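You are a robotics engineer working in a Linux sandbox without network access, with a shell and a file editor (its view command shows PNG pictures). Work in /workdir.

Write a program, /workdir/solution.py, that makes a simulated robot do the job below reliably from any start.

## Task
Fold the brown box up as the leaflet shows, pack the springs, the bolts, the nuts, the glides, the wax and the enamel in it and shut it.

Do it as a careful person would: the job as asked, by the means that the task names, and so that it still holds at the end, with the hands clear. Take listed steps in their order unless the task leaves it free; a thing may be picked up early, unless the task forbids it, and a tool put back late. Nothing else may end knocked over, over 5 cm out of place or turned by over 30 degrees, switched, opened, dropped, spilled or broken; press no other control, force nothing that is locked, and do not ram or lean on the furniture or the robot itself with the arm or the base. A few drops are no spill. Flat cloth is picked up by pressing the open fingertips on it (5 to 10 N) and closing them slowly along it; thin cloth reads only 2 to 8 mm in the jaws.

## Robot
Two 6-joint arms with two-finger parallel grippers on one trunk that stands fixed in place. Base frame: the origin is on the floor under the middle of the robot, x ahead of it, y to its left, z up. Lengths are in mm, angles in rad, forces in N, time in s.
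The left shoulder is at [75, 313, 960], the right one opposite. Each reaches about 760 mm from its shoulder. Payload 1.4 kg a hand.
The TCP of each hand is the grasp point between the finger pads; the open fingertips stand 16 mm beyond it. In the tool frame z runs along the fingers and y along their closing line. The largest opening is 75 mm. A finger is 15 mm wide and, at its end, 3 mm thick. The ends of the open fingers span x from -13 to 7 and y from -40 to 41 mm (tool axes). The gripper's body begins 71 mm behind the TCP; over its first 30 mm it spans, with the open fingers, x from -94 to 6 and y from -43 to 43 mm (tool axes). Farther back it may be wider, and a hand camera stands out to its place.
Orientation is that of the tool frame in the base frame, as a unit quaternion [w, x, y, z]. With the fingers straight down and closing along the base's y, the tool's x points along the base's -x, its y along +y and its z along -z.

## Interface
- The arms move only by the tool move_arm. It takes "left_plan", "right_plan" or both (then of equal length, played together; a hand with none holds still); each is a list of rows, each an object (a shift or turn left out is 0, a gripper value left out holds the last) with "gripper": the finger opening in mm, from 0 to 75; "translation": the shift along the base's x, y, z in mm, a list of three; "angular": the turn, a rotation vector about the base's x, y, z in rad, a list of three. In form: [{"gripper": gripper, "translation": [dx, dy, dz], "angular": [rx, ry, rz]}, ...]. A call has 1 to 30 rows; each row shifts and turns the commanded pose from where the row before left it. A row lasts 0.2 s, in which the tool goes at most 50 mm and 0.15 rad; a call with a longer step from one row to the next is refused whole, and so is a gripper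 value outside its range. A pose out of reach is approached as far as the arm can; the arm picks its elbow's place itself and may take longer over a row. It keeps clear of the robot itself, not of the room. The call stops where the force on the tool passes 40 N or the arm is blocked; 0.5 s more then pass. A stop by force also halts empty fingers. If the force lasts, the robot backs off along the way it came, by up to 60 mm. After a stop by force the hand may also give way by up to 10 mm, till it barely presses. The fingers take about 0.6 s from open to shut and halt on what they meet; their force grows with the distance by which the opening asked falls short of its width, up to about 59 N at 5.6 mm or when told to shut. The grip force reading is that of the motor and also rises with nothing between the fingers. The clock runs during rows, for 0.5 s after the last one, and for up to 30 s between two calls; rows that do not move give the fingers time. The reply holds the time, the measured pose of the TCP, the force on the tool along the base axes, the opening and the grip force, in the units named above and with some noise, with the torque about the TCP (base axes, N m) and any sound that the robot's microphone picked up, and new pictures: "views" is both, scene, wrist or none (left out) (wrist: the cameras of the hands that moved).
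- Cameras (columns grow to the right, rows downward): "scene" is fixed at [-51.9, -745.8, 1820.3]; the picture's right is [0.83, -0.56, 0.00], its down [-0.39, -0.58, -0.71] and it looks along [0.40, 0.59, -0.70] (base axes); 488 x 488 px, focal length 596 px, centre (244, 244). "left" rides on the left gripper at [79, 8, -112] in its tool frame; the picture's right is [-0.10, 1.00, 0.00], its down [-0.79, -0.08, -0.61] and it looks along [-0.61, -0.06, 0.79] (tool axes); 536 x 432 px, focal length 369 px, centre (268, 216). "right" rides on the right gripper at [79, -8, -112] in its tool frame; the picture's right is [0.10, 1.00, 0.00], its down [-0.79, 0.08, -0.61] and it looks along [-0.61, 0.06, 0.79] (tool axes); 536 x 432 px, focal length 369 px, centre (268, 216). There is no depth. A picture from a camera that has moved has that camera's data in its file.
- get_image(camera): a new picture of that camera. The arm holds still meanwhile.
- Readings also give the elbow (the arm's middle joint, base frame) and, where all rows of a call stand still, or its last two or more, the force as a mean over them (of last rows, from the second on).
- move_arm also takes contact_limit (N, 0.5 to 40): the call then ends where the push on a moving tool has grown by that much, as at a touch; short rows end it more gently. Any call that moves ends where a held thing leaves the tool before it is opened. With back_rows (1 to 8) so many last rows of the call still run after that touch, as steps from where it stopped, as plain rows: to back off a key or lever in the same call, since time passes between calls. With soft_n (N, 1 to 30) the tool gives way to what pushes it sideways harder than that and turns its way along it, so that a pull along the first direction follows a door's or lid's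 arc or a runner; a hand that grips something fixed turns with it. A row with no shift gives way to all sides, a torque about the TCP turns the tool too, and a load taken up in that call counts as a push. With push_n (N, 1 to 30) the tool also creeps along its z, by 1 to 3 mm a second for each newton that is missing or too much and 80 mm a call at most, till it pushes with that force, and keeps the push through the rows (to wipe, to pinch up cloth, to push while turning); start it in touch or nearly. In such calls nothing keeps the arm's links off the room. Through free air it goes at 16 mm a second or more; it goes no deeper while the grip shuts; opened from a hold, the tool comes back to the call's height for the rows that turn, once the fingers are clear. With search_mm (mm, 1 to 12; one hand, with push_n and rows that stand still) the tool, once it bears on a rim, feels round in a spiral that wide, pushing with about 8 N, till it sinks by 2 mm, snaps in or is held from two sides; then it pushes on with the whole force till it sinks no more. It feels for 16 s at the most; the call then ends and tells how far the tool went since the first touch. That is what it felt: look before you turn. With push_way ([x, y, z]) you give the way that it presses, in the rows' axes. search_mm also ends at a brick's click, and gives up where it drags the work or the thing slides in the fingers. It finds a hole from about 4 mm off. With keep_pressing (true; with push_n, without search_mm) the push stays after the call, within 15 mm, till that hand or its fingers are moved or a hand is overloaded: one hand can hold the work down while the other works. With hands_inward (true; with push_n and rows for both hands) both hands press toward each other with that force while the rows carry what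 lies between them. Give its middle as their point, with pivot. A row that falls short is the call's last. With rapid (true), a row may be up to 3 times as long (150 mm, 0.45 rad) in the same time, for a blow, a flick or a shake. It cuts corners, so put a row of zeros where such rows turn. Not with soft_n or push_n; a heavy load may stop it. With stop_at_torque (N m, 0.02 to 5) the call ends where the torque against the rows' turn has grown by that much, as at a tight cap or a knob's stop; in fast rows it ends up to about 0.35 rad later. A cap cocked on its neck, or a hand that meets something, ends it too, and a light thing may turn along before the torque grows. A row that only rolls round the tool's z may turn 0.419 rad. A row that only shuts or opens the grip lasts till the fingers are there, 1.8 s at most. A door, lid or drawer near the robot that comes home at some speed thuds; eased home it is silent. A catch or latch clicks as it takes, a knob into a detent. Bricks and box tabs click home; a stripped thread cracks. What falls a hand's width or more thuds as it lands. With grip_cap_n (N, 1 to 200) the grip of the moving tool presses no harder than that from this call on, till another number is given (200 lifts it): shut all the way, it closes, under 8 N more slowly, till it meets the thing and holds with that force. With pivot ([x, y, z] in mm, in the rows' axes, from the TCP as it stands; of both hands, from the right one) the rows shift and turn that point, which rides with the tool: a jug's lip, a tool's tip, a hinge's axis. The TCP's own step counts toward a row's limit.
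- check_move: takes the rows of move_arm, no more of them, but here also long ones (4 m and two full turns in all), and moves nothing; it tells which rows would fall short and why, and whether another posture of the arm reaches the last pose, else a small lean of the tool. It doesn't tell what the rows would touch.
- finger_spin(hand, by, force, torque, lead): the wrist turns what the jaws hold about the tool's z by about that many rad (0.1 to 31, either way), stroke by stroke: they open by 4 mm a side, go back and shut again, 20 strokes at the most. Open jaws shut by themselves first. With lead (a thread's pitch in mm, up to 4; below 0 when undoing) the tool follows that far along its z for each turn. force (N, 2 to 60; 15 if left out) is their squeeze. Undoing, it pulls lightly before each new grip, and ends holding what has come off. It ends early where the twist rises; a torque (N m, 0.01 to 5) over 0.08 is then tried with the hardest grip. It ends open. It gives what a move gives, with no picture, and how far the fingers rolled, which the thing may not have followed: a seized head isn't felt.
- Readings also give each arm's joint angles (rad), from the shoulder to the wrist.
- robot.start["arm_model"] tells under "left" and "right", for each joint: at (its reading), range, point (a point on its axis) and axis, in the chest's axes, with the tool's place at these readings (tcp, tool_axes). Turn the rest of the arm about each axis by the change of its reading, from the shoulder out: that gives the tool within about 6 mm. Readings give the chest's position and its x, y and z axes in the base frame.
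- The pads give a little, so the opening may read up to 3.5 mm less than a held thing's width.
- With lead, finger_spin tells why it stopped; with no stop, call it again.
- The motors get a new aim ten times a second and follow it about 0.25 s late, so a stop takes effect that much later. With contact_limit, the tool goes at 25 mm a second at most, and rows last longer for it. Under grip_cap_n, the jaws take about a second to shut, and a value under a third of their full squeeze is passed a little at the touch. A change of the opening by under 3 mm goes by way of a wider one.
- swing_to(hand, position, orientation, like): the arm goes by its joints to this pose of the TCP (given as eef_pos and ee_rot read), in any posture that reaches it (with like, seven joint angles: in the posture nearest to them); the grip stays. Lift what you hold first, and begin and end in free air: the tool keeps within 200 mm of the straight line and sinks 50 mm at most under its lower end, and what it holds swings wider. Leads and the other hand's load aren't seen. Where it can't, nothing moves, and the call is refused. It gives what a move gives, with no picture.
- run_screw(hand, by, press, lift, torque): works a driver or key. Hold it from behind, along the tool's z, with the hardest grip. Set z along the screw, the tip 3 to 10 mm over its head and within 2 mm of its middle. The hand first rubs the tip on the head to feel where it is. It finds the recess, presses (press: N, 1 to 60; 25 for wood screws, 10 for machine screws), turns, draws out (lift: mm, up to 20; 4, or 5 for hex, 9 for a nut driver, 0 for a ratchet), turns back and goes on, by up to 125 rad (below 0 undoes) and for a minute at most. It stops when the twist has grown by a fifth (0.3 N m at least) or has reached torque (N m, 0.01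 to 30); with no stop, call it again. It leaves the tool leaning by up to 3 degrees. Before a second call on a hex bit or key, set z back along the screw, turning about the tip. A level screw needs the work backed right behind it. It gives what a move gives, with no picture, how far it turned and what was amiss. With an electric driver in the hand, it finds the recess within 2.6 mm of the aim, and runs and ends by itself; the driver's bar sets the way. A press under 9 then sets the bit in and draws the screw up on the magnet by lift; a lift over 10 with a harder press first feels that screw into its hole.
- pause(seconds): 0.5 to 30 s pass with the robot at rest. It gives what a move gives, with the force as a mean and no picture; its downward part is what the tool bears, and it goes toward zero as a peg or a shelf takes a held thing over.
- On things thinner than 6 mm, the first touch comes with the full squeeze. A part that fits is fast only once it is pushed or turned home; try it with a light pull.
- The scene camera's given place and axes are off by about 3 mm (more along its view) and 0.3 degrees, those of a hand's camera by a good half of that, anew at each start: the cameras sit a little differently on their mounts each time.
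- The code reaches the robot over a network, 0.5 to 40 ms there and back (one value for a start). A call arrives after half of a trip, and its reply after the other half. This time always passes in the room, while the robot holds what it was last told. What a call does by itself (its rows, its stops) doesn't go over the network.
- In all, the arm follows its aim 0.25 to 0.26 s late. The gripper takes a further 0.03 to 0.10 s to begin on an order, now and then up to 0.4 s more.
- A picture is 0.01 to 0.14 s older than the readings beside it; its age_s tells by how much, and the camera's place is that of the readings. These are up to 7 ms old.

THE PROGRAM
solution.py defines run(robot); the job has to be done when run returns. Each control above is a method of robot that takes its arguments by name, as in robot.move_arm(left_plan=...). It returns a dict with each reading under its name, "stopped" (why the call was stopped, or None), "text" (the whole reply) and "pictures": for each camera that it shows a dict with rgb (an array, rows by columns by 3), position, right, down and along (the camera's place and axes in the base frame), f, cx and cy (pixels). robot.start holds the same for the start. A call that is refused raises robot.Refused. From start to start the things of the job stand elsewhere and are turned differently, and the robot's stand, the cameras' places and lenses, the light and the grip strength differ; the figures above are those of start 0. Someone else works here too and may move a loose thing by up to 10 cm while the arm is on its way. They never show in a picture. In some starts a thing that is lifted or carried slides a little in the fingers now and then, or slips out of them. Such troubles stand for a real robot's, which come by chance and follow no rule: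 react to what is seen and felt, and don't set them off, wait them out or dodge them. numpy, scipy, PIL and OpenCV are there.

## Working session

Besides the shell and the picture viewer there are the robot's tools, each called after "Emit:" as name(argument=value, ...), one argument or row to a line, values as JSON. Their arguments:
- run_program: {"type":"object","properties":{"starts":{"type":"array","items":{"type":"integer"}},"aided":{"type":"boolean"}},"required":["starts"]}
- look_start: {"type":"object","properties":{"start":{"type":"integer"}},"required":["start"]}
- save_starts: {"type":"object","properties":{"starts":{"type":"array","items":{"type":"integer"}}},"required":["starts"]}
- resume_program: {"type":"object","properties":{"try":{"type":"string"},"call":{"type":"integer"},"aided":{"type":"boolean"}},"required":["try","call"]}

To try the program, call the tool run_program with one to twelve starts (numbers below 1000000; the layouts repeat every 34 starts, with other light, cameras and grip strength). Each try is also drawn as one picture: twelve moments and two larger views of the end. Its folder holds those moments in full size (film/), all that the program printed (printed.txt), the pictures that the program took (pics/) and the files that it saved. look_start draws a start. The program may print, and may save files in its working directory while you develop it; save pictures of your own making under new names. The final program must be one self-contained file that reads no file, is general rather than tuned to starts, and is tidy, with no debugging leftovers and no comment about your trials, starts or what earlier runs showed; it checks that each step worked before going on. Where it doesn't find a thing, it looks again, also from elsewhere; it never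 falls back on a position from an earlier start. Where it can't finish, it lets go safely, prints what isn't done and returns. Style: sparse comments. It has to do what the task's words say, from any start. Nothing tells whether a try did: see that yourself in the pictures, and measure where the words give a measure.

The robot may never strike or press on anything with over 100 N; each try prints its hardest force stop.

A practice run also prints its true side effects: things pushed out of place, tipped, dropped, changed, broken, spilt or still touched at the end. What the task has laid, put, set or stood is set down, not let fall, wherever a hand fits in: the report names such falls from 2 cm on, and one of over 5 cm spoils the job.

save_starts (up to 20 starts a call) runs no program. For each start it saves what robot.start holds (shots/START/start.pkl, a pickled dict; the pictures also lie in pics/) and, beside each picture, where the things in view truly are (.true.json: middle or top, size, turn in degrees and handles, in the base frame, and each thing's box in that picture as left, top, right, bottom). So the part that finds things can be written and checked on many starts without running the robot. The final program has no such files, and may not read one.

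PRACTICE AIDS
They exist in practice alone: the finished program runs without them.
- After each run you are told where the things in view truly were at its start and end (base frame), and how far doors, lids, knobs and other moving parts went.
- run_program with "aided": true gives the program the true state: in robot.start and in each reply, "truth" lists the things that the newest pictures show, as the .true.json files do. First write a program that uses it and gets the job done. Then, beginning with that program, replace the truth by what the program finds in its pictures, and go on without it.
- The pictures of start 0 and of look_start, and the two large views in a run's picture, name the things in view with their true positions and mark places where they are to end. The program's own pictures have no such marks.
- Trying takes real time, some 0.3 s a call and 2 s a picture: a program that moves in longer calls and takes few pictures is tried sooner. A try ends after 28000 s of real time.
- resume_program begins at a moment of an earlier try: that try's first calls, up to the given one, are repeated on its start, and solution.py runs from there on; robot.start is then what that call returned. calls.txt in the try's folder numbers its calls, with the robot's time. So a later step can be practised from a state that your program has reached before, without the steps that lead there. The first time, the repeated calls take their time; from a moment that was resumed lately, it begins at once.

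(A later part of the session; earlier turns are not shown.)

```bash
cd /workdir/dev; wc -l kin.py rig3.py box.py see.py items.py eyes.py plan.py bench.py pack.py fold.py debug.py main_dev.py harness.py main.py d6.py; cat b.sh build.sh; cat main_dev.py; cat d6.py
```

```text
    82 kin.py
   212 rig3.py
   128 box.py
   312 see.py
   189 items.py
    79 eyes.py
    92 plan.py
   164 bench.py
   400 pack.py
   689 fold.py
    60 debug.py
    43 main_dev.py
    58 harness.py
    28 main.py
    58 d6.py
  2594 total
#!/bin/bash
cd /workdir/dev; python3 mkstate.py "$@"; ./build.sh kin.py state.py rig3.py box.py see.py items.py eyes.py plan.py bench.py pack.py fold.py debug.py main_dev.py harness.py
#!/bin/bash
cd /workdir/dev; cat "$@" > ../solution.py; python3 -m py_compile ../solution.py

LOW = [(315.2, 114.3), (267.1, 450.3)]


def run(robot):
    import time
    job = Folder(robot)
    if STATES:
        key = vec(robot.start['time'], *robot.start['left_eef_pos'], *robot.start['right_eef_pos'])
        st = min(STATES, key=lambda st: np.linalg.norm(key - st['key']))
        print('resumed', key - st['key'])
        job.rig.__dict__.update(st['rig']), job.__dict__.update(st['job']), DEV.update(st['dev'])
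        job.loose, job.packed = [{n: i and Item(n, *i) for n, i in st[k].items()} for k in ('loose', 'packed')]
        robot.n, robot.truth = st['n'], {**st['truth'], **robot.truth}
        job.seek_box()
    else:
        begin(job)
        if any(np.linalg.norm(vec(*robot.start['left_eef_pos'][:2]) - p) < 2 for p in LOW):
            print('!! low sides forced')
            BENDS.update(far=(ACROSS, 140, 70), near=(ACROSS, 140, 70))
            job.seat_sides = lambda: None
        job.survey()
        for name, item in job.loose.items():
            if not item:
                with suppress(Trouble):
                    job.locate(name)
            report_item(job, name, job.loose[name], 'survey')
    stages = [('sides', job.fold_sides), ('ears', job.fold_ears), ('front', job.fold_front), ('fill', job.fill), ('wings', job.fold_lid_flaps), ('lid', job.close)]
    labels = [label for label, _ in stages]
    for label, step in stages[labels.index(FIRST):labels.index(LAST) + 1]:
        print('==', label, robot.n, round(job.rig.last['time']), 'cpu', round(time.process_time()), time.strftime('%H:%M:%S'))
        try:
            step()
        except Exception as e:
            import traceback
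            print('!!', label, e if isinstance(e, Trouble) else traceback.format_exc())
            with suppress(Trouble):
                job.withdraw()
            if label in ('sides', 'front'):
                break
    job.withdraw()
    peek(job, 'left', 'end')
    print('== end', robot.n, round(job.rig.last['time']), 'cpu', round(time.process_time()), time.strftime('%H:%M:%S'))
exec(open('mock.py').read());exec(open('truthitems.py').read())
import io,contextlib,traceback
from collections import defaultdict
class Seen: support=defaultdict(lambda:5);share=.8;points=500
def one(k):
    S,T,O,F=shot(k);r=Mock(S);job=Folder(r);job.board=job.rig.o,job.rig.F=O,F;job.rig.wall=O[1]+525
    job.loose={n:true_item(T[n],O,F) for n in ITEMS if n in T}
    shapes=[]
    def look(self,s,*guesses,loaded=False):
        loose=guesses[0] if guesses else {}
        for n in loose:
            if n in EARS and self.angle[n]==0 and len(loose)>1: self.angle[n]=-8
        if 'near' in loose and self.angle['near']>80 and self.angle['far front ear']<50: self.angle['near']=84
        elif 'near' in loose and self.angle['near']>80: self.angle['near']=88
        shapes.append((r.n,self.shape()))
        return Seen
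    def carry(self,name,room,done):
        print('!! carry',name,room[0]); self.loose[name]=Item(name,np.mean(room,0)*(1,1,0)+(0,0,12),np.eye(3)).out_of(self.rig.o,self.rig.F)
    def fill():
        job.draw_near(20)
        for n,(x,y,deg) in SLOTS.items():
            it=Item(n,vec(x,y,0),swivel(UP,deg));job.packed[n]=Item(n,vec(x,y,3+it.half[2]),it.R)
        job.loose.clear()
    Folder.carry=carry
    Folder.look=look;Folder.look_at=lambda *a:None;Folder.seek_box=lambda s:None;Folder.locate=lambda s,n:None;Folder.inspect=lambda s,n:print('!! inspect',n);Folder.contents_show=lambda s:False;Folder.locked=lambda s:getattr(s,'pressed',False)
    if not hasattr(Folder,'pt0'): Folder.pt0=Folder.press_top
    def pt(self,*a):
        try: Folder.pt0(self,*a)
        except Trouble as e: print('!! press_top',e)
        self.pressed=True
    Folder.press_top=pt
    rep=r.reply
    def reply():
        o=rep()
        for s in SIGN:
            o[s+'_grip_width']=max(o[s+'_grip_width'],1.2)
            q=job.rig.aim[s];p,R=fk(s,q)
            if s in job.rig.goal: o.update({s+'_eef_pos':p.tolist(),s+'_ee_rot':np.roll(Rot.from_matrix(R).as_quat(),1).tolist(),s+'_joint angles':np.insert(q,2,0).tolist()})
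        return o
    r.reply=reply
    t=time.time()
    with contextlib.redirect_stdout(io.StringIO()) as f:
        for s in SIGN: job.park(s)
        for label,step,*args in [('sides', job.fold_sides), ('ears', job.fold_ears), ('front', job.fold_front),('x',fill),('wings', job.fold_lid_flaps), ('lid', job.close),('w',job.withdraw)]:
            print('==',label,r.n)
            try: step(*args)
            except Trouble as e: print('!!',e)
            except Exception: print('!!',traceback.format_exc()[-400:].replace('\n',' | '))
    worst={}
    for n,s,p,R,g in r.trail:
        q=ik(s,p,R)[0];p,R=true_pose(s,q,np.zeros(18));hand=(hand_cloud(g)@R.T+p-O);b=arm_balls(s,q,g)
        for key,v in dict(wall=O[1]+525-leftmost(b),leaf=(200+.3*hand[:,2]-hand[:,0])[abs(hand[:,1])<260].min(initial=99),stand=(np.hypot(np.maximum(b[:,0]-162,0),np.maximum(b[:,2]-893,0))-b[:,3])[b[:,2]>815].min()).items():
            worst[key]=min(worst.get(key,(99,)),(round(v),n))
    L=f.getvalue().splitlines();open(f'/tmp/d6_{k}.txt','w').write(f.getvalue())
    rooms=[f"{l.split(' room ')[0][7:].replace('left','L').replace('right','R')} {l.split(' room ')[1].split()[0]}" for l in L if l.startswith('  plan') and ' room ' in l and float(l.split(' room ')[1].split()[0])<6]
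    return f'{k} calls {r.n} t {r.t:.0f} cpu {time.time()-t:.0f} {worst} {rooms}\n'+''.join(l[:300]+'\n' for l in L if any(a in l for a in ('!!','REACH','MOCK',': ','plan slide','plan beside','plan press')) and 'peek' not in l)[:1200]
from multiprocessing import Pool
print(''.join(Pool(2).map(one,list(map(int,sys.argv[1:])),1)))
```

```bash
cd /workdir/dev; cat fold.py
```

```text
ACROSS, ON_LID = (150, 125, 100), (100, 125)
# flap: how far from its crease the blank is held, the angle it is bent to, and the least angle it should then keep
BENDS = {'far': (ACROSS, 152, 88), 'near': (ACROSS, 152, 88), 'far wing': (ON_LID, 156, 87), 'near wing': (ON_LID, 156, 87), 'flap': (ON_LID, 132, 70)}
EARS = ('far front ear', 'near back ear', 'near front ear', 'far back ear')
Y = vec(0, 1, 0)
RAIL = vec(-88.5, 0, -72)


def lowest_corner(R):
    return -6 * np.clip(R[2, 0] * 8, -1, 1)


def between(a, b, n):
    """n ways that lead the fingertips from a to b."""
    start, end = a.tcp() + a.R @ TIP, b.tcp() + b.R @ TIP
    return [Way(start + (end - start) * k, turn(log(b.R @ a.R.T) * k) @ a.R) for k in np.linspace(0, 1, n)]


def ranges(name):
    """Guesses at how work on a flap may have left it: creases with the angles that they can have."""
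    if name in ('back', 'lid'):
        return [{'lid': (deg, deg), 'back': (deg // 2, 96)} for deg in (0, 18, 36, 54)] + [{'back': (89, 89), 'lid': (40, 98)}]
    if name == 'front':
        return [{'top': (top, top), 'inner': (inner, inner), 'front': (top // 2, 96)} for top, inner in ((0, 0), (20, 10), (50, 15), (50, 40), (70, 60), (85, 95))]
    return [{name: (-50 * (name in EARS), 124), **{ear: (-46, 10) for ear in EARS if PARTS[ear][0] == name}}]


def places_on(name):
    """Where along a flap's edge a finger can work."""
    return (0, -25, 25) if name == 'front' else (0, -20, 20, -38, 38) if 'wing' in name else (0, -30, 30, -60, 60)


class Folder(Packer):
    """Folds the blank with one hand while the other holds it down."""

    def hold(self, s, w):
        self.park(OTHER[s])
        self.press(s, w)

    def press(self, s, w):
        """Touches down before it bears on, as the soft wrist would swing a free finger aside."""
        self.travel(s, w, grip_cap_n=10)
        self.rig.reach(s, w.slack().by(UP * 8), tol=2, step=25)
        self.rig.go({s: [w.slack().by(-UP * 2)] * 2 + [w.but(force=w.force * (0, 0, .5)), w]}, step=6, rot=.04, rest=2)

    def unhold(self, s, w):
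        self.park(OTHER[s])
        self.rig.go({s: [w.slack(), w.slack().by(UP * 15)]}, step=8, rot=.05)

    def inspect(self, name):
        """Takes a fresh look at a flap with the nearer hand."""
        spot = vec(0, 130, 40) if name in ('back', 'lid') else vec(*crease(self.angle, name)[0][:2], 25)
        s = 'left' if (self.rig.F @ spot + self.rig.o)[1] > 0 else 'right'
        guesses = [{other: limits for other, limits in guess.items() if other == name or other not in EARS or self.angle[other] < 30} for guess in ranges(name)]
        with suppress(Trouble):
            self.look_at(s, spot, 0, 15, (-35, 0, 150))
            seen = self.look(s, *guesses)
            if seen.share > .52:
                return seen
        self.seek_box(*guesses)
        self.look_at(s, spot, 30, 15, (-35, 0, 150))
        return self.look(s, *guesses)

    def confirm(self, s, name, held, seen):
        """Ends the work on a flap, and sees it from a better place if the last picture leaves doubt."""
        self.unhold(OTHER[s], held)
        if seen.support[name] < 2.2:
            self.inspect(name)

    def attempt(self, step, name, *args):
        """Carries out a step on a flap; if it breaks off, frees the hands and sees how the flap stands."""
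        try:
            step(name, *args)
        except Trouble as why:
            print(f'{name}: {why}')
            self.withdraw()
            self.inspect(name)

    def lean_on(self, s, ways, held, **kw):
        """Moves the working hand while the holding hand takes up half of its sideways push."""
        hands = {s: ways, OTHER[s]: [held.but(force=held.force - w.force * (.5, .5, 0)) for w in ways]}
        for _ in range(6):
            if self.rig.go(hands, **{'step': 6, 'rot': .05, **kw}):
                return
            if not self.rig.slipped:
                break
            hands = {side: path[-1:] for side, path in hands.items()}
        raise Trouble('a hand was stopped')

    def trace(self, s, way, marks, held, cap=8, bear=8):
        """Follows a path against the card, adding the sideways push that it takes and riding up over what bears too hard."""
        rig, extra, lift = self.rig, vec(0, 0, 0), 0
        for a, b in zip(marks, marks[1:]):
            ways = [way(k).by(UP * lift) for k in np.linspace(a, b, 3)[1:]]
            self.lean_on(s, [w.but(force=w.force + extra) for w in ways], held, step=4, rest=1)
            w = ways[-1]
            rig.show(f'{b:.2f} extra {extra} lift {lift:.1f}', s)  #D
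            lag = (w.p - rig.here(s, w.at, True).p) * (1, 1, 0)
            if np.linalg.norm(lag) > 22 or lift > 16:
                raise Trouble('the card does not give')
            total = w.force + extra + .15 * lag
            extra = total * min(1, cap / np.hypot(*total[:2]).clip(.1)) ** vec(1, 1, 0) - w.force
            lift = max(0, lift + (-rig.push(s, w.at)[2] - bear) / 3)
        return w

    def plan_flap(self, name, make, marks, tilts, depths, force, shapes, skip):
        """The working hand, its way for each fold angle and the holding hand's way.

        make(place, R, tilt) gives the ways on offer; tilts has the cost of each tilt."""
        H, u, _ = crease(self.angle, name)
        axis, placed = np.cross(u, UP), {deg: self.shape(**{name: deg}) for deg in marks}

        def options():
            for s, place, facing, lean, tilt in product(SIGN, places_on(name), (1, -1), (0, -12, 12, -24, 24), tilts):
                way = make(place, swivel(u, lean) @ aim(-UP, axis * facing), tilt)
                path = [(way(deg), placed[deg]) for deg in marks] + [(way(marks[0], 0).by(UP * 100), placed[marks[0]])]
                yield abs(lean) / 6 + tilts[tilt] + abs(place) / 40 + 4 * self.tried.count((name, len(marks), s, place)), s, path, (place, way)

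        def spots(payload):
            for depth, across in product(depths, (0, -30, 30, -60, 60)):
                if abs(across - payload[0]) <= 45:
                    yield abs(across - payload[0]) / 8, tuple(np.round(H - u * depth + axis * across + UP * 1.5, 1))
        room, s, (place, way), held = self.planner().pair(options(), spots, [placed[marks[k]] for k in shapes], force, skip=skip)
        print('  plan', name, s, f'room {room:.1f} place', place, 'z', way(0).R[:, 2] * 57, 'x', way(0).R[:, 0], 'hold', held.p, held.R[:, 2] * 57, held.R[:, 0])  #D
        self.tried.append((name, len(marks), s, place))
        return s, way, held

    def raise_edge(self, name, depths, top=32, force=8):
        """Lifts a flat flap by its cut edge. The finger leans ahead of the card, or the edge would slip off its tip."""
        rig, (H, u, _) = self.rig, crease(self.angle, name)
        axis = np.cross(u, UP)
        L, ahead, end = (109.5, 2, 'inner') if name == 'front' else (span(name), -5, name)

        def make(place, R0, tilt):
            def way(deg, f=force, down=0, bite=2.5):
                edge = H + axis * place + swivel(axis, deg) @ (L * u + 1.5 * UP)
                at = (lowest_corner(R0), -np.sign(R0[:, 1] @ u) * (2.5 + .21 * bite), 16 - bite)
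                return Way(edge, swivel(axis, max(tilt, deg + ahead)) @ R0, 0, -u * f - UP * down, at)
            return way
        s, way, held = self.plan_flap(name, make, (0, top), {6: 0, 12: 2, 18: 7, 24: 14}, depths, 20, (0,), [name, 'top', 'inner'])
        self.hold(OTHER[s], held)
        self.travel(s, way(0).by(u * 7), grip_cap_n=10)
        self.look(s)
        for push in (force, force + 1.5, force + 3):
            Q, t = self.shape()[end]
            bite = np.clip((Q @ (H + L * u + 1.5 * UP) + t)[2] - .5, 2.5, 9)
            start = np.degrees(np.arcsin((bite - 2.5) / L))
            rig.reach(s, way(start, 0, 0, bite).by(u * 7 + UP * 6), step=20)
            self.lean_on(s, [way(start, 0, down, bite).by(u * 6) for down in (0, 3)], held, step=3, rest=2)
            rig.show('down', s)  #D
            self.lean_on(s, [way(start, push + 1, 3, bite)], held, rest=3)
            rig.show('push', s)  #D
            stages = np.linspace(start, top, 4)
            for a, deg in zip(stages, stages[1:]):
                self.lean_on(s, [way(k, push, 0, bite) for k in ((a + deg) / 2, deg)], held, step=3, rot=.03, rest=2)
                rig.show(f'{deg:.0f}', s)  #D
                if (rig.here(s, rig.goal[s].at, True).p - way(deg).p) @ u < -12:
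                    self.lean_on(s, [way(deg, 0).by(UP * 15), way(deg, 0).by(UP * 15 + u * 14)], held)
                    self.look(s)
                    break
            else:
                rig.wait(8)
                back = [way(deg * k, f * push, 0, bite) for k, f in ((.8, .6), (.6, .3), (.45, 0))]
                self.lean_on(s, back + [back[-1].by(u * 12), back[-1].by(u * 14 + UP * 25)], held, step=5, rot=.04)
                self.angle[name] = 11 if name == 'front' else 15
                self.look(s, {name: (9, 21)})
                self.angle[name] = max(self.angle[name], 9)
                break
        self.unhold(OTHER[s], held)

    def fold_over(self, name, depths, final, least):
        """Pushes a raised flap up and over, far enough for it to spring back to upright."""
        (H, u, _), first = crease(self.angle, name), self.angle[name]
        axis, L = np.cross(u, UP), span(name)
        bite = min(15, L * np.sin(np.radians(first)) - 1.5)

        def make(place, R0, tilt):
            x, face, flat = lowest_corner(R0), -np.sign(R0[:, 1] @ u), 102 + tilt

            def way(deg, f=1):
                Q, R = swivel(axis, deg), swivel(axis, tilt) @ R0
                force = f * np.interp(deg, (45, 70, 100, 150), (5.5 + tilt / 6, 5, 4, 3.5)) * (Q @ UP if deg > 90 else -u)
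                if deg > flat:
                    return Way(H + axis * place + Q @ ((L - np.interp(deg - flat, (5, 30), (bite, 15))) * u - 1.5 * UP), R, 0, force, (x, face * 3, 16))
                return Way(H + axis * place + Q @ (L * u - 1.5 * UP), R, 0, force, (x, face * (3 + .21 * bite), 16 - bite))
            return way
        s, way, held = self.plan_flap(name, make, (first, 90, final), {0: 0, 8: 2.5, 16: 5.5, 24: 9}, depths, 18, (1, 2), [name])
        self.hold(OTHER[s], held)
        self.travel(s, way(first).by(u * 9), grip_cap_n=10)
        self.look(s)
        goal = final
        for _ in range(3):
            reached = self.bend(s, name, way, goal, held)
            seen = self.look(s, *ranges(name))
            if not 50 < self.angle[name] < least or seen.support[name] < 1.5:
                break
            goal = min(reached + min(final - self.angle[name] / .6, 14), final + 16)
        self.confirm(s, name, held, seen)

    def bend(self, s, name, way, final, held):
        """Drives a flap to an angle and dwells there, pushing harder while it lags. Gives the angle reached."""
        rig, (H, u, _) = self.rig, crease(self.angle, name)
        deg = now = reached = self.angle[name]
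        outside = way(deg, 0).by(u * 9 + UP)
        rig.reach(s, [outside.by(UP * 40), outside], step=20, tol=1.5)
        self.lean_on(s, [way(deg, 0), way(deg)], held, rest=1)
        extra, dwell = 0, [8, 4, 2, 1]
        for _ in range(22):
            was, deg = deg, np.clip(now + 13, deg, min(final, deg + (14 if deg < 115 else 10)))
            ways = [way(k) for k in ((was + deg) / 2, deg)]
            self.lean_on(s, [w.but(force=w.force + unit(w.force) * extra) for w in ways], held, step=4, rest=1 + (deg > 115))
            w = ways[-1]
            if deg == final and (w.p - rig.here(s, w.at, True).p) @ unit(w.force) < 2:
                rig.wait(dwell.pop())
            tip = rig.here(s, w.at, True).p
            lag = (w.p - tip) @ unit(w.force)
            now = deg - np.degrees(lag / np.hypot((tip - H) @ u, tip[2] - H[2])) if deg > 90 else deg
            reached = max(reached, now)
            rig.show(f'{deg:.0f} now {now:.0f} extra {extra:.1f}', s)  #D
            if not dwell or lag < -24:
                break
            extra = np.clip(extra + lag * np.interp(deg, (110, 150), (.2, .55)), -2.5 * (deg > 125), 8)
        peek(self, s, name)  #D
        clear = way(90, 0).by(u * 14)
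        if lag < -24:
            self.lean_on(s, [rig.here(s).by(UP * 70), clear.by(UP * 55)], held, step=10)
        else:
            self.lean_on(s, [way(k, (k - 90) / 90) for k in np.linspace(deg - 8, 90, 5)] + [clear, clear.by(UP * 55)], held, step=10)
        self.angle[name] = max(.6 * reached, self.angle[name])
        return reached

    def fold_ear(self, name, final):
        rig, (side, hinge, u, _) = self.rig, PARTS[name]
        m, n, start = np.sign(hinge[0]), u[1], -56
        shape_at = lru_cache(None)(lambda deg: self.shape(**{name: deg}))

        def options():
            for s, yaw, (tilt, toward) in product(SIGN, range(0, 360, 30), [(0, 0), *product((15, 30), (45, 90, 135, 180))]):
                R = swivel(np.cross(level(toward) * (-m, -n, 0), UP), tilt) @ aim(-UP, level(yaw))

                def way(deg, f=1, R=R):
                    # the ear's corner must not come into the gap between the fingers
                    lean = max(0, shape_at(deg)[name][0] @ u @ R[:, 2] / R[2, 2])
                    spot = m * np.interp(deg, (90, final), (130, 113)), hinge[1] + n * (49 - 22 * lean)
                    return touching(shape_at(deg), name, spot, R, f * max(deg, 0) / 100)
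                path = [(way(deg), shape_at(deg)) for deg in (final, 115, 90, 10, start)]
                high = np.average([w.p[2] for w, _ in path], weights=(4, 0, 2, 3, 0)) - 20
                yield high / 3.5 + tilt / 20 + 3 * (m * R[0, 0] > .6) + 3 * self.tried.count((name, s, yaw)), s, path, (yaw, way)
        spots = [(0, (x, -n * y, 3)) for x in (0, -m * 40) for y in (0, 40)]
        room, s, (yaw, way), held = self.planner().pair(options(), lambda _: spots, [shape_at(90), shape_at(final)], 18, skip=[name], clear_of_tip=0)
        self.tried.append((name, s, yaw))
        print('  plan', name, s, f'room {room:.1f} z', way(0).R[:, 2] * 57, 'x', way(0).R[:, 0], 'contact', vec(way(10).p[2], way(90).p[2], way(final).p[2]), 'hold', held.p, held.R[:, 2] * 57, held.R[:, 0])  #D
        self.hold(OTHER[s], held)
        self.travel(s, way(start), grip_cap_n=10)
        self.look(s)
        if self.angle[side] > 84:
            self.ease_side(s, side, n * 55, way(0).R, held)
        shape_at.cache_clear()
        rig.reach(s, [way(start).by(UP * 55), way(start)], step=20, tol=2)
        rig.show('pre', s)  #D
        self.lean_on(s, [way(deg) for deg in np.linspace(start, final, 16)[1:]], held, rest=2)
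        rig.show('over', s)  #D
        rig.wait(12)
        peek(self, s, name)  #D
        self.lean_on(s, [way(deg, max(0, deg - 90) / 60) for deg in np.linspace(final - 10, 70, 8)] + [way(70, 0).by(UP * 70)], held, step=10)
        self.angle[name] = 87
        self.confirm(s, name, held, self.look(s, *ranges(name)))

    def ease_side(self, s, side, place, R, held):
        """Leans a side wall out a little, so that its ears swing clear of the blank."""
< truncated lines 273-406 >
... not self.locked():
                self.lean_on(s, [w, w.but(force=(0, -2, -force))], held, step=3, rest=5, grip_cap_n=4)
                rig.show(f'pressed {rig.last[s + "_grip_width"]}', s), peek(self, s, 'front')  #D
        self.lean_on(s, [w] + over[::-1], held, step=8)

    def locked(self):
        return self.rig.sounds.count('click') >= 2

    def on_front_wall(self):
        """The left hand's press on the top of the front wall, leaning out of the lid's way."""
        def options():
            for place, facing, lean in product((0, -35, 35), (1, -1), (0, -12, 12, -24, 24)):
                R0 = ry(np.radians(lean)) @ aim(-UP, (facing, 0, 0))
                w = Way((place, 95, 56.6), rx(np.radians(-25)) @ R0, 0, (0, -4, -20), (lowest_corner(R0), np.sign(R0[1, 1]) * 3, 16))
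                tuck = Way((place, 80, 62), rx(np.radians(-10)) @ R0, 0)
                yield abs(lean) / 6 + abs(place) / 20, 'left', [(w, {}), (tuck, {})], (w, R0)
        found = self.planner().best(options())
        if not found:
            raise Trouble('no room for the left hand')
        *_, cloud, (w, R0) = found[0]
        return w, R0, cloud

    def best_beside(self, options, cloud, **kw):
        """The best of the options for one hand, given the points that the other arm takes up."""
        found = self.planner().best(options, beside=cloud, **kw)
        if not found:
            raise Trouble('no room for the right hand')
        print('  plan beside', found[0][:3])  #D
        return found[0][-1]

    def lift_lid(self, name, top=70):
        """Lifts the lid by a wing, far enough for it to stay off the board, while a finger on the contents keeps the box down."""
        rig, s = self.rig, 'right'

        def options():
            # jaws that leant outward would undo the wing's fold
            for facing, lean, tilt, y in product((1, -1), (4, 1, 9), (0, 10, 20), (-262, -285)):
                def way(deg, grip=0, R0=swivel(Y, lean) @ aim(-UP, (0, facing, 0)), lean=lean, tilt=tilt, y=y):
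                    Q, t = self.shape(back=deg, lid=0, **{'near wing': 91 + lean})['near wing']
                    return Way(Q @ (-128, y, 1.5) + t, rx(-np.radians(tilt * deg / top)) @ R0, grip, at=(0, 0, 8))
                yield abs(lean - 4) / 3 + (y < -270), s, [(way(deg), self.shape(back=deg, lid=0)) for deg in (0, top / 2, top)], way
        plans = []
        for item in self.packed.values():
            with suppress(Trouble):
                spot = (*item.c[:2], item.skin()[:, 2].max())
                room, _, way, held = self.planner(item.name).pair(options(), lambda _: [(0, spot)], [self.shape(back=top, lid=0)], 14, skip=['near wing'], clear_of_tip=20)
                plans.append((room - max(spot[1], -20) / 6 - item.tilt() / 3 - (spot[2] > 30) * 4, way, held))
        if not plans:
            raise Trouble('no room for the hands')
        score, way, held = max(plans, key=lambda plan: plan[0])
        print('  plan lift', f'room {score:.1f} z', way(top).R[:, 2] * 57, 'hold', held.p, held.R[:, 2] * 57, held.R[:, 0])  #D
        self.park(s)
        self.travel('left', held, grip_cap_n=10)
        self.look('left')
        rig.reach('left', held.slack().by(UP * 18), tol=2, step=25)
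        held = held.by(UP * self.lower('left', held.slack(), 18))
        rig.go({'left': held}, rest=2)
        rig.show('held', 'left')  #D
        self.travel(s, way(self.angle['back'], 30), grip_cap_n=8)
        self.look(s)
        w = way(self.angle['back'], 30)
        rig.reach(s, backed(w, 35), step=20, tol=2)
        rig.reach(s, w, step=10, tol=2)
        rig.go({s: w.but(grip=0)}, rest=7)
        rig.show(f'grip {rig.last[s + "_grip_width"]}', s)  #D
        if rig.last[s + '_grip_width'] > 1:
            self.lean_on(s, [way(deg) for deg in np.linspace(self.angle['back'], top, 13)[1:]], held, step=12, rot=.06, rest=2)
            rig.wait(8)
            rig.show(f'up {rig.last[s + "_grip_width"]}', s), rig.show('up', 'left')  #D
            self.lean_on(s, [way(deg) for deg in np.linspace(top, top * .6, 5)[1:]], held, step=15, rot=.08, rest=1)
            w, self.angle['back'] = way(top * .6, 40), .62 * top - 8
        rig.go({s: w}, rest=3)
        rig.go({s: w.by(UP * 70)}, step=20)
        self.unhold('left', held)
        self.travel('left', self.on_front_wall()[0], rest=2)
        self.look('left', {'back': (0, 56)})

    def lid_angle(self):
        """How far the lid's end has come round; 180 is shut."""
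        _, y, z = crease(self.angle, 'flap')[0]
        return (np.degrees(np.arctan2(z - 54.6, -96.6 - y)) + 90) % 360 - 90

    def shut_lid(self, name):
        """Pushes the lid up and over with one finger while the other comes to back the box."""
        rig, s = self.rig, 'right'
        held, R0, cloud = self.on_front_wall()
        low = np.clip(self.lid_angle() - 8, 11, 16)

        def options():
            for place, facing, lean in product((0, -20, 20), (1, -1), (0, -12, 12, -24, 24)):
                def way(deg, f=1, x=held.p[0] + place, R0=ry(np.radians(lean)) @ aim(-UP, (facing, 0, 0))):
                    reach, grip = np.interp(deg, (45, 110), (165, 60)), 8 * round(np.interp(deg, (50, 110), (0, 9)))
                    R = rx(np.radians(np.interp(deg, (15, 50, 158, 180), (48, 37, 37, 22)))) @ R0
                    placed = self.shape(back=min(deg, 90), lid=max(deg - 90, 0))
                    return touching(placed, 'lid', (x, -149.7 - reach), R, f * 200 / (reach + 53 * (deg < 90)), grip=grip)
                yield abs(lean) / 6 + abs(place) / 10, s, [(way(deg), {}) for deg in (low, 60, 90, 120, 160, 180)], way
        way = self.best_beside(options(), cloud, clear_of_tip=0)
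        self.back_box(held)
        first, tip = way(low, 0), rig.here('left', held.at, True).p
        self.travel(s, first.by(-Y * 45), height=80, grip_cap_n=60)
        rig.go({s: [first.by(-Y * 45), first]}, step=20, rest=2)
        for a, b in ((low, 50), (50, 110), (110, 135), (135, 147)):
            moved = rig.go({s: [way(deg) for deg in np.linspace(a, b, 10)[1:]]}, step=15, rest=2)
            rig.show(f'{b}', s), rig.show(f'{b}', 'left')  #D
            rig.o = rig.o + rig.F @ Y * max(0, rig.here('left', held.at, True).p[1] - tip[1] - 2)
            if not moved or rig.push(s, way(b).at) @ unit(way(b).force) > 16:
                raise Trouble('the lid does not come over')
        self.tuck(way, held, R0)

    def back_box(self, held):
        """Sets the left hand on the narrow top of the front wall, and sees that it has not slipped off."""
        w = held
        for _ in range(3):
            self.hold('left', w)
            self.rig.show('backed', 'left')  #D
            _, across, sunk = self.rig.here('left', held.at, True).p - held.p
            if abs(across) < 8 and sunk > -6:
                return
            self.unhold('left', w)
            self.travel('left', w, rest=2)
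            self.look('left')
            w = w.by(-Y * np.sign(across) * 3)
        raise Trouble('the finger slips off the front wall')

    def tuck(self, way, held, R0):
        """The left hand pushes the flap in behind the front wall as the right lowers the lid, then presses the lid home."""
        rig, ahead = self.rig, 0

        def finger(deg, f, out=0):
            hinge = crease({**self.angle, 'back': 90, 'lid': deg - 90}, 'flap')[0]
            return Way((held.p[0], hinge[1] + 1.5 + out, hinge[2] - 26), rx(np.radians(-10)) @ R0, 0, (0, -f, 0), (lowest_corner(R0), -np.sign(R0[1, 1]) * 3, 16))

        def both(deg, f, out=0, **kw):
            w = way(deg - ahead)
            if not rig.go({'left': finger(deg, f, out), 'right': w.but(force=w.force + (0, f, 0))}, **kw):
                raise Trouble('a hand was stopped')
            rig.show(f'{deg}', 'right'), rig.show(f'{deg}', 'left')  #D

        def gauge(deg):
            self.angle.update(back=90, lid=deg - 90)
            if self.look('left', {'lid': (deg - 102, deg - 78), 'flap': (50, 116)}, loaded=True).share < .5:
                raise Trouble('the lid has not come over')
            return .7 * np.clip(self.lid_angle() - deg, -4, 4)
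        rig.go({'left': [held.slack(), held.slack().by((0, 25, 8)), finger(159, 0, 45)]}, step=8, rest=1)
        both(159, 0, 45, step=3, rest=3)
        ahead += gauge(159)
        both(160, 1, 18, step=5, rest=1)
        both(160, 7, step=4, rest=4)
        both(165, 7, step=2, rest=3)
        ahead += max(gauge(165), -2)
        both(168.5, 7, step=2, rest=3)
        both(169.5, 0, 25, step=6, rest=2)
        peek(self, 'left', 'lid')  #D
        w = way(179 - ahead, 2)
        rig.go({'right': [way(175 - ahead, 2), w]}, step=2, rest=3)
        rig.show('shut', 'right')  #D
        peek(self, 'left', 'lid')  #D
        press = Way((held.p[0], 70, 55.5), R0, 0, (0, 0, -4))
        rig.go({'left': [finger(169.5, 0, 25).by(UP * 25), press.slack().by(UP * 25), press]}, step=5, rest=3)
        rig.show('press', 'left')  #D
        rig.wait(20)
        rig.go({'right': [w.slack(), w.slack().by((0, -15, 15)), w.slack().by((0, -60, 80))]}, step=8)
        self.park('right')
        rig.go({'left': press.slack().by(UP * 20)}, step=8)
        self.angle.update(back=89, lid=91, flap=88)
        self.look_at('left', vec(0, 60, 55), 0, 15, (-35, 0, 150))
        rig.wait(5)
        self.look('left', {}, {'lid': (50, 98)})
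        if self.contents_show():
            self.angle.update(back=55, lid=50, flap=75)
            self.look('left', *ranges('lid')[:-1])

    def contents_show(self):
        rig = self.rig
        views = Shot(rig, 'left').view(rig.cal['left']), self.scene_view()
        places = [place for view in views for name in HUES for place, *_ in outlines(view, name, self.board, BOARD_TOP + 20)]
        return any(abs((place - rig.o) @ rig.F).max() < 85 for place in places)

    def stand_up(self, *names):
        """Raises flaps, then bends them till they stay upright."""
        for again in range(4):
            for name in names:
                if self.angle[name] <= 8:
                    self.attempt(self.raise_edge, name, BENDS[name][0])
            for name in names:
                if 8 < self.angle[name] < BENDS[name][2] - 3 and (again > 1 or min(self.angle[other] for other in names) > 8):
                    self.attempt(self.fold_over, name, *BENDS[name])
        for name in names:
            if self.angle[name] < BENDS[name][2] - 14:
                raise Trouble(f'the {name} does not stay up')

    def in_the_way(self, item, shift):
        """Whether the box, slid by shift, would push an item."""
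        foot = item.skin() * (1, 1, 0) + UP * 1.5
        on_lid = within(PARTS['lid'][3], item.c[None])[0]
        return not on_lid and min(panel_gap(foot - shift * k, self.shape()) for k in (.25, .5, .75, 1)) < 4

    def slide_box(self, shift):
        rig, planner = self.rig, self.planner()
        spots = vec(-60, -85, 3), vec(-20, -60, 3), vec(0, -20, 3)
        offers = [(min(room, planner.room(s, w.by(shift), {})[0]) - lean, s, w) for s in SIGN for room, lean, w, _ in planner.holds(s, spots, [self.shape()], 8)]
        _, s, w = max(offers, key=lambda offer: offer[0])
        self.hold(s, w)
        start, pull = rig.here(s, w.at, True).p, vec(0, 0, 0)
        for k in np.linspace(0, 1, int(np.linalg.norm(shift) / 9) + 3)[1:]:
            rig.go({s: w.by(shift * k).but(force=w.force + pull)}, step=3, rest=2)
            pull += (start + shift * k - rig.here(s, w.at, True).p) * (.2, .2, 0)
            pull *= min(1, 8 / max(np.linalg.norm(pull), .1))
            rig.show(f'drag {pull}', s)  #D
        now = vec(*rig.here(s, w.at, True).p[:2], 3)
        self.unhold(s, w.but(p=now))
        rig.o = rig.o + rig.F @ ((now - start) * (1, 1, 0))

    def draw_near(self, slack):
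        """Slides the box on the board to where the arms reach all of it, if it lies farther off than the slack. What is in its way is set aside first."""
        rig, (x, y, z) = self.rig, self.board[0]
        for _ in range(2):
            shift = (vec(np.clip(432, x - 60, x), y, z) - rig.o) @ rig.F
            if np.linalg.norm(shift) < slack:
                return
            print('  plan slide', shift)  #D
            for name, item in self.loose.items():
                if item and self.in_the_way(item.into(rig.o, rig.F), shift):
                    self.carry(name, LAY_BY['left' if item.c[1] > 0 else 'right'], lambda item, _: not self.in_the_way(item, shift))
            self.slide_box(shift)
            self.seek_box()
            for name, item in self.loose.items():
                if item and panel_gap(item.into(rig.o, rig.F).skin(), self.shape()) < 6:
                    self.locate(name)

    def fold_sides(self):
        """The side with the least room for the hands goes first."""
        self.draw_near(34)
        self.stand_up(*(('near', 'far') if self.rig.o[0] < 425 else ('far', 'near')))

    def fold_ears(self):
        for more in (0, 3, 6, 6):
            for name in EARS:
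                if self.angle[name] < 77:
                    self.draw_near(38)
                    self.attempt(self.fold_ear, name, 142 + more)
            for side in ('far', 'near'):
                if self.angle[side] < 72 and max(self.angle[f'{side} {end} ear'] for end in ('front', 'back')) > 60:
                    self.attempt(self.seat_side, side)
                elif self.angle[side] < 72:
                    self.stand_up(side)
        for name in EARS:
            if self.angle[name] < 60:
                raise Trouble(f'the {name} does not stay in')

    def seat_sides(self):
        for least, side in product((87, 85), ('far', 'near')):
            if self.angle[side] < least:
                self.attempt(self.seat_side, side)

    def fold_front(self):
        for _ in range(4):
            self.seat_sides()
            if self.angle['front'] <= 7:
                self.attempt(self.raise_edge, 'front', (140, 115), 36, 6)
            if self.angle['front'] > 7:
                self.attempt(self.roll_front, 'front')
            if self.locked():
                self.angle.update({'front': 90, 'top': 88, 'inner': 92, 'near': 89, 'far': 89, 'near front ear': 90, 'far front ear': 90})
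                self.latched = {'front', 'top', 'inner', 'near', 'far', 'near front ear', 'far front ear'}
                return
        raise Trouble('the front wall does not lock')

    def fill(self):
        self.draw_near(20)
        self.pack_all()

    def fold_lid_flaps(self):
        self.stand_up('far wing', 'near wing', 'flap')

    def close(self):
        for _ in range(5):
            if self.lid_angle() < 0:
                self.attempt(self.lift_lid, 'back')
            if self.lid_angle() >= 0:
                self.attempt(self.shut_lid, 'lid')
            if self.lid_angle() > 176:
                return
        raise Trouble('the lid does not stay shut')
```

```bash
cd /workdir/dev; sed -n 270,410p fold.py
```

```text
    def ease_side(self, s, side, place, R, held):
        """Leans a side wall out a little, so that its ears swing clear of the blank."""
        def way(deg, force=0):
            return touching(self.shape(**{side: deg}), side, (np.sign(PARTS[side][1][0]) * 143, place), R, force, face=-1)
        inside = way(115)
        self.lean_on(s, [inside.by(UP * 45), inside], held, step=20, rest=1)
        self.lean_on(s, [way(84, .6)], held, step=4, rest=20)
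        self.rig.show('eased', s), peek(self, s, side)  #D
        self.lean_on(s, [inside, inside.by(UP * 45)], held, step=15)
        self.angle[side] = 84

    def seat_side(self, side):
        """Presses on the top edge of an ear till it stands on the floor, which brings its side wall upright."""
        rig, m = self.rig, np.sign(PARTS[side][1][0])

        def options():
            for s, (end, n), facing, tilt in product(SIGN, (('front', 1), ('back', -1)), (1, -1), (0, -15, 15)):
                name = f'{side} {end} ear'

                def way(deg, name=name, n=n, R=ry(np.radians(tilt)) @ aim(-UP, (0, facing, 0))):
                    Q, t = self.shape(**{side: deg})[name]
                    return Way(Q @ (m * 152.8, n * 122, 1.5) + t, R, 0)
                yield abs(tilt) / 5 + abs(self.angle[name] - 90) / 3, s, [(way(91), self.shape(**{side: 91}))], way
        found = self.planner().best(options())
        if not found:
            raise Trouble('no room for the hand')
        *_, s, _, way = found[0]
        print('  plan seat', side, found[0][:4])  #D
        self.park(OTHER[s])
        self.travel(s, way(self.angle[side]), grip_cap_n=10)
        self.look(s)
        above, down = way(self.angle[side]), way(91)
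        rig.reach(s, above.by(UP * 6), tol=1.5, step=20)
        rig.go({s: [above, down.but(force=(0, 0, -5))]}, step=3, rest=3)
        rig.wait(6)
        rig.show('seated', s)  #D
        peek(self, s, side)  #D
        rig.go({s: [down, down.by(UP * 15), down.by(UP * 50)]}, step=8)
        self.look(s, {side: (60, 100), **{ear: (40, 100) for ear in EARS if PARTS[ear][0] == side}})

    def roll_front(self, name):
        """Pushes the raised inner wall up and over the ears; the outer finger takes the front wall along, and the jaws shut on both."""
        rig = self.rig
        front, bend = self.angle['front'], self.angle['top'] + self.angle['inner']
        if front + bend < 40:
            front, bend = min(front, 10), np.clip(bend, 0, 2)
        Q, t = self.shape(front=front, top=bend, inner=0)['inner']
        bite = min(16, (Q @ (0, 206.3, 0) + t)[2] - 4) if bend < 60 else 16
        # front wall, both top creases, tilt, opening, the fingertip's distance from the edge, push along y and z
        marks = np.array([(front, bend, 10, 0, bite, -2, 0), (front + 12, bend + 12, 18, 0, bite, -3, 0), (55, 16, 28, 0, bite, -2, 1),
                          (90, 14, 30, 0, bite, -2, 0), (90, 30, 30, 32, 16, -3, -1), (89, 50, 32, 60, 16, -3, -2), (88, 72, 32, 56, 16, -2, -3),
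                          (88, 92, 28, 48, 16, -2, -4), (90, 114, 12, 44, 16, -1, -4), (90, 134, 0, 36, 16, -1, -3), (90, 148, -11, 32, 16, -1, -1)], float)
        # a wall that is already bent over is taken up again with open jaws
        first, run_up = (6, 45) if bend > 60 else (0, 9)
        if not first:
            marks[:, :2] = np.clip(marks[:, :2], marks[0, :2], (91, 148))

        def shape_at(k):
            a, b = [np.interp(k, range(len(marks)), marks[:, i]) for i in (0, 1)]
            top = min(max(b / 2, b - 12), 90)
            return self.shape(front=a, top=top, inner=b - top)

        def make(place, R0):
            face = -np.sign(R0[1, 1])

            def way(k):
                _, _, tilt, grip, depth, fy, fz = [np.interp(k, range(len(marks)), c) for c in marks.T]
                R, (Q, t) = rx(-np.radians(tilt)) @ R0, shape_at(k)['inner']
                grip = 4 * round(grip / 4)
                if np.degrees(np.arctan2(Q[2, 1], Q[1, 1])) % 360 < 102 - tilt:
                    return Way(Q @ (place, 206.3, 0) + t, R, grip, (0, fy, fz), (lowest_corner(R0), face * (grip / 2 + 3 + .21 * depth), 16 - depth))
                return Way(Q @ (place, 206.3 - depth, -1.5) + t, R, grip, (0, fy, fz), (lowest_corner(R0), face * (grip / 2 + 1.5), 14.5))
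            return way

        def options():
            for s, place, facing, lean in product(SIGN, (0, -25, 25), (1, -1), (0, -12, 12, -24, 24)):
                way = make(place, swivel(Y, lean) @ aim(-UP, (facing, 0, 0)))
                yield abs(lean) / 6 + abs(place) / 10, s, [(way(k), shape_at(k)) for k in (first, max(first, 3), 6, 10)], way
        spots = [(0, (x, y, 3)) for x in (0, -30, 30) for y in (-45, -20)]
        room, s, way, held = self.planner().pair(options(), lambda _: spots, [self.shape(front=90, top=90, inner=0)], 20, skip=['inner', 'top', 'front'])
        print('  plan roll', s, f'room {room:.1f} z', way(0).R[:, 2] * 57, 'x', way(0).R[:, 0], way(0).p, 'hold', held.p, held.R[:, 2] * 57, held.R[:, 0])  #D
        self.hold(OTHER[s], held)
        self.travel(s, way(first).by(Y * run_up), height=130, grip_cap_n=30)
        self.look(s)
        rig.reach(s, way(first).slack().by(Y * run_up), step=20, tol=1.5)
        rig.sounds.clear()
        end = self.trace(s, way, np.r_[first:6:.5, 6:10.1:.25], held)
        peek(self, s, name)  #D
        self.lock_front(s, end.p[0], rx(np.radians(-11)) @ end.R, held)
        self.unhold(OTHER[s], held)

    def lock_front(self, s, x, upright, held):
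        """Shuts the jaws on the front wall and the inner wall and presses them down till the tabs click."""
        rig = self.rig

        def astride(lean, width):
            return Way((x, 97.8, 55), rx(np.radians(lean)) @ upright, 0, at=(0, np.sign(upright[1, 1]) * width / 2, -16))
        for squeeze in (4, 10):
            self.lean_on(s, [astride(13, 28).but(grip=30)], held, rest=2)
            self.lean_on(s, [astride(13, 24)], held, rest=6, grip_cap_n=25)
            rig.show(f'shut {rig.last[s + "_grip_width"]}', s)  #D
            if rig.last[s + '_grip_width'] < 1:
                raise Trouble('the wall is not between the jaws')
            self.lean_on(s, [astride(1 + 12 * k, 9 + 15 * k) for k in np.linspace(1, 0, 9)[1:]], held, rest=2)
            rig.show(f'rolled {rig.last[s + "_grip_width"]}', s)  #D
            self.lean_on(s, [astride(1, 9)], held, rest=8, grip_cap_n=squeeze)
            self.lean_on(s, [astride(1, 9).by(-UP * 8)], held, step=2, rest=2)
            rig.show('down', s)  #D
            peek(self, s, 'front')  #D
            if not self.locked() and rig.last[s + '_grip_width'] < 13:
                self.press_top(s, astride(1, 9).by(-UP * 6), held)
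            if self.locked():
                break
        free = astride(0, 9).but(grip=30)
        self.lean_on(s, [free], held, rest=3)
        self.lean_on(s, [free.by(UP * 45), free.by(UP * 70).but(grip=0)], held, step=15)
        self.angle.update(front=90, top=85, inner=95)
        self.look(s, *([] if self.locked() else ranges('front')))
        if self.angle['front'] > 80 and self.angle['inner'] > 70:
            for place in (x,) if self.locked() else (x, -45, 25):
                top = Way((place, 92.9, 56.5), upright, 0)
                rig.reach(s, top.by(UP * 6))
                self.lean_on(s, [top, top.but(force=(0, 0, -15))], held, step=2, rest=5)
                rig.show('press', s)  #D
                self.lean_on(s, [top, top.by(UP * 12)], held)

    def press_top(self, s, start, held):
        """Leans the hand over, its jaws astride the walls, till the gripper's body presses the wall top down."""
        rig, m = self.rig, -np.sign(start.R[0, 0])
        leans = [Way((m * 60, 93, 57), swivel(Y, m * deg) @ aim(-UP, (-m, 0, 0)), 0, at=RAIL) for deg in (28, 26, 24)]
        w = next((v for v in leans if rig.joints(s, v, 1)[2] > .1), leans[-1])
        over = [v.but(grip=12) for v in between(start, w.by(UP * 9), 6)]
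        self.lean_on(s, over, held, step=8, rest=2)
        rig.show('over', s), peek(self, s, 'front')  #D
        for force in (20, 27):
            if not self.locked():
                self.lean_on(s, [w, w.but(force=(0, -2, -force))], held, step=3, rest=5, grip_cap_n=4)
                rig.show(f'pressed {rig.last[s + "_grip_width"]}', s), peek(self, s, 'front')  #D
        self.lean_on(s, [w] + over[::-1], held, step=8)
```

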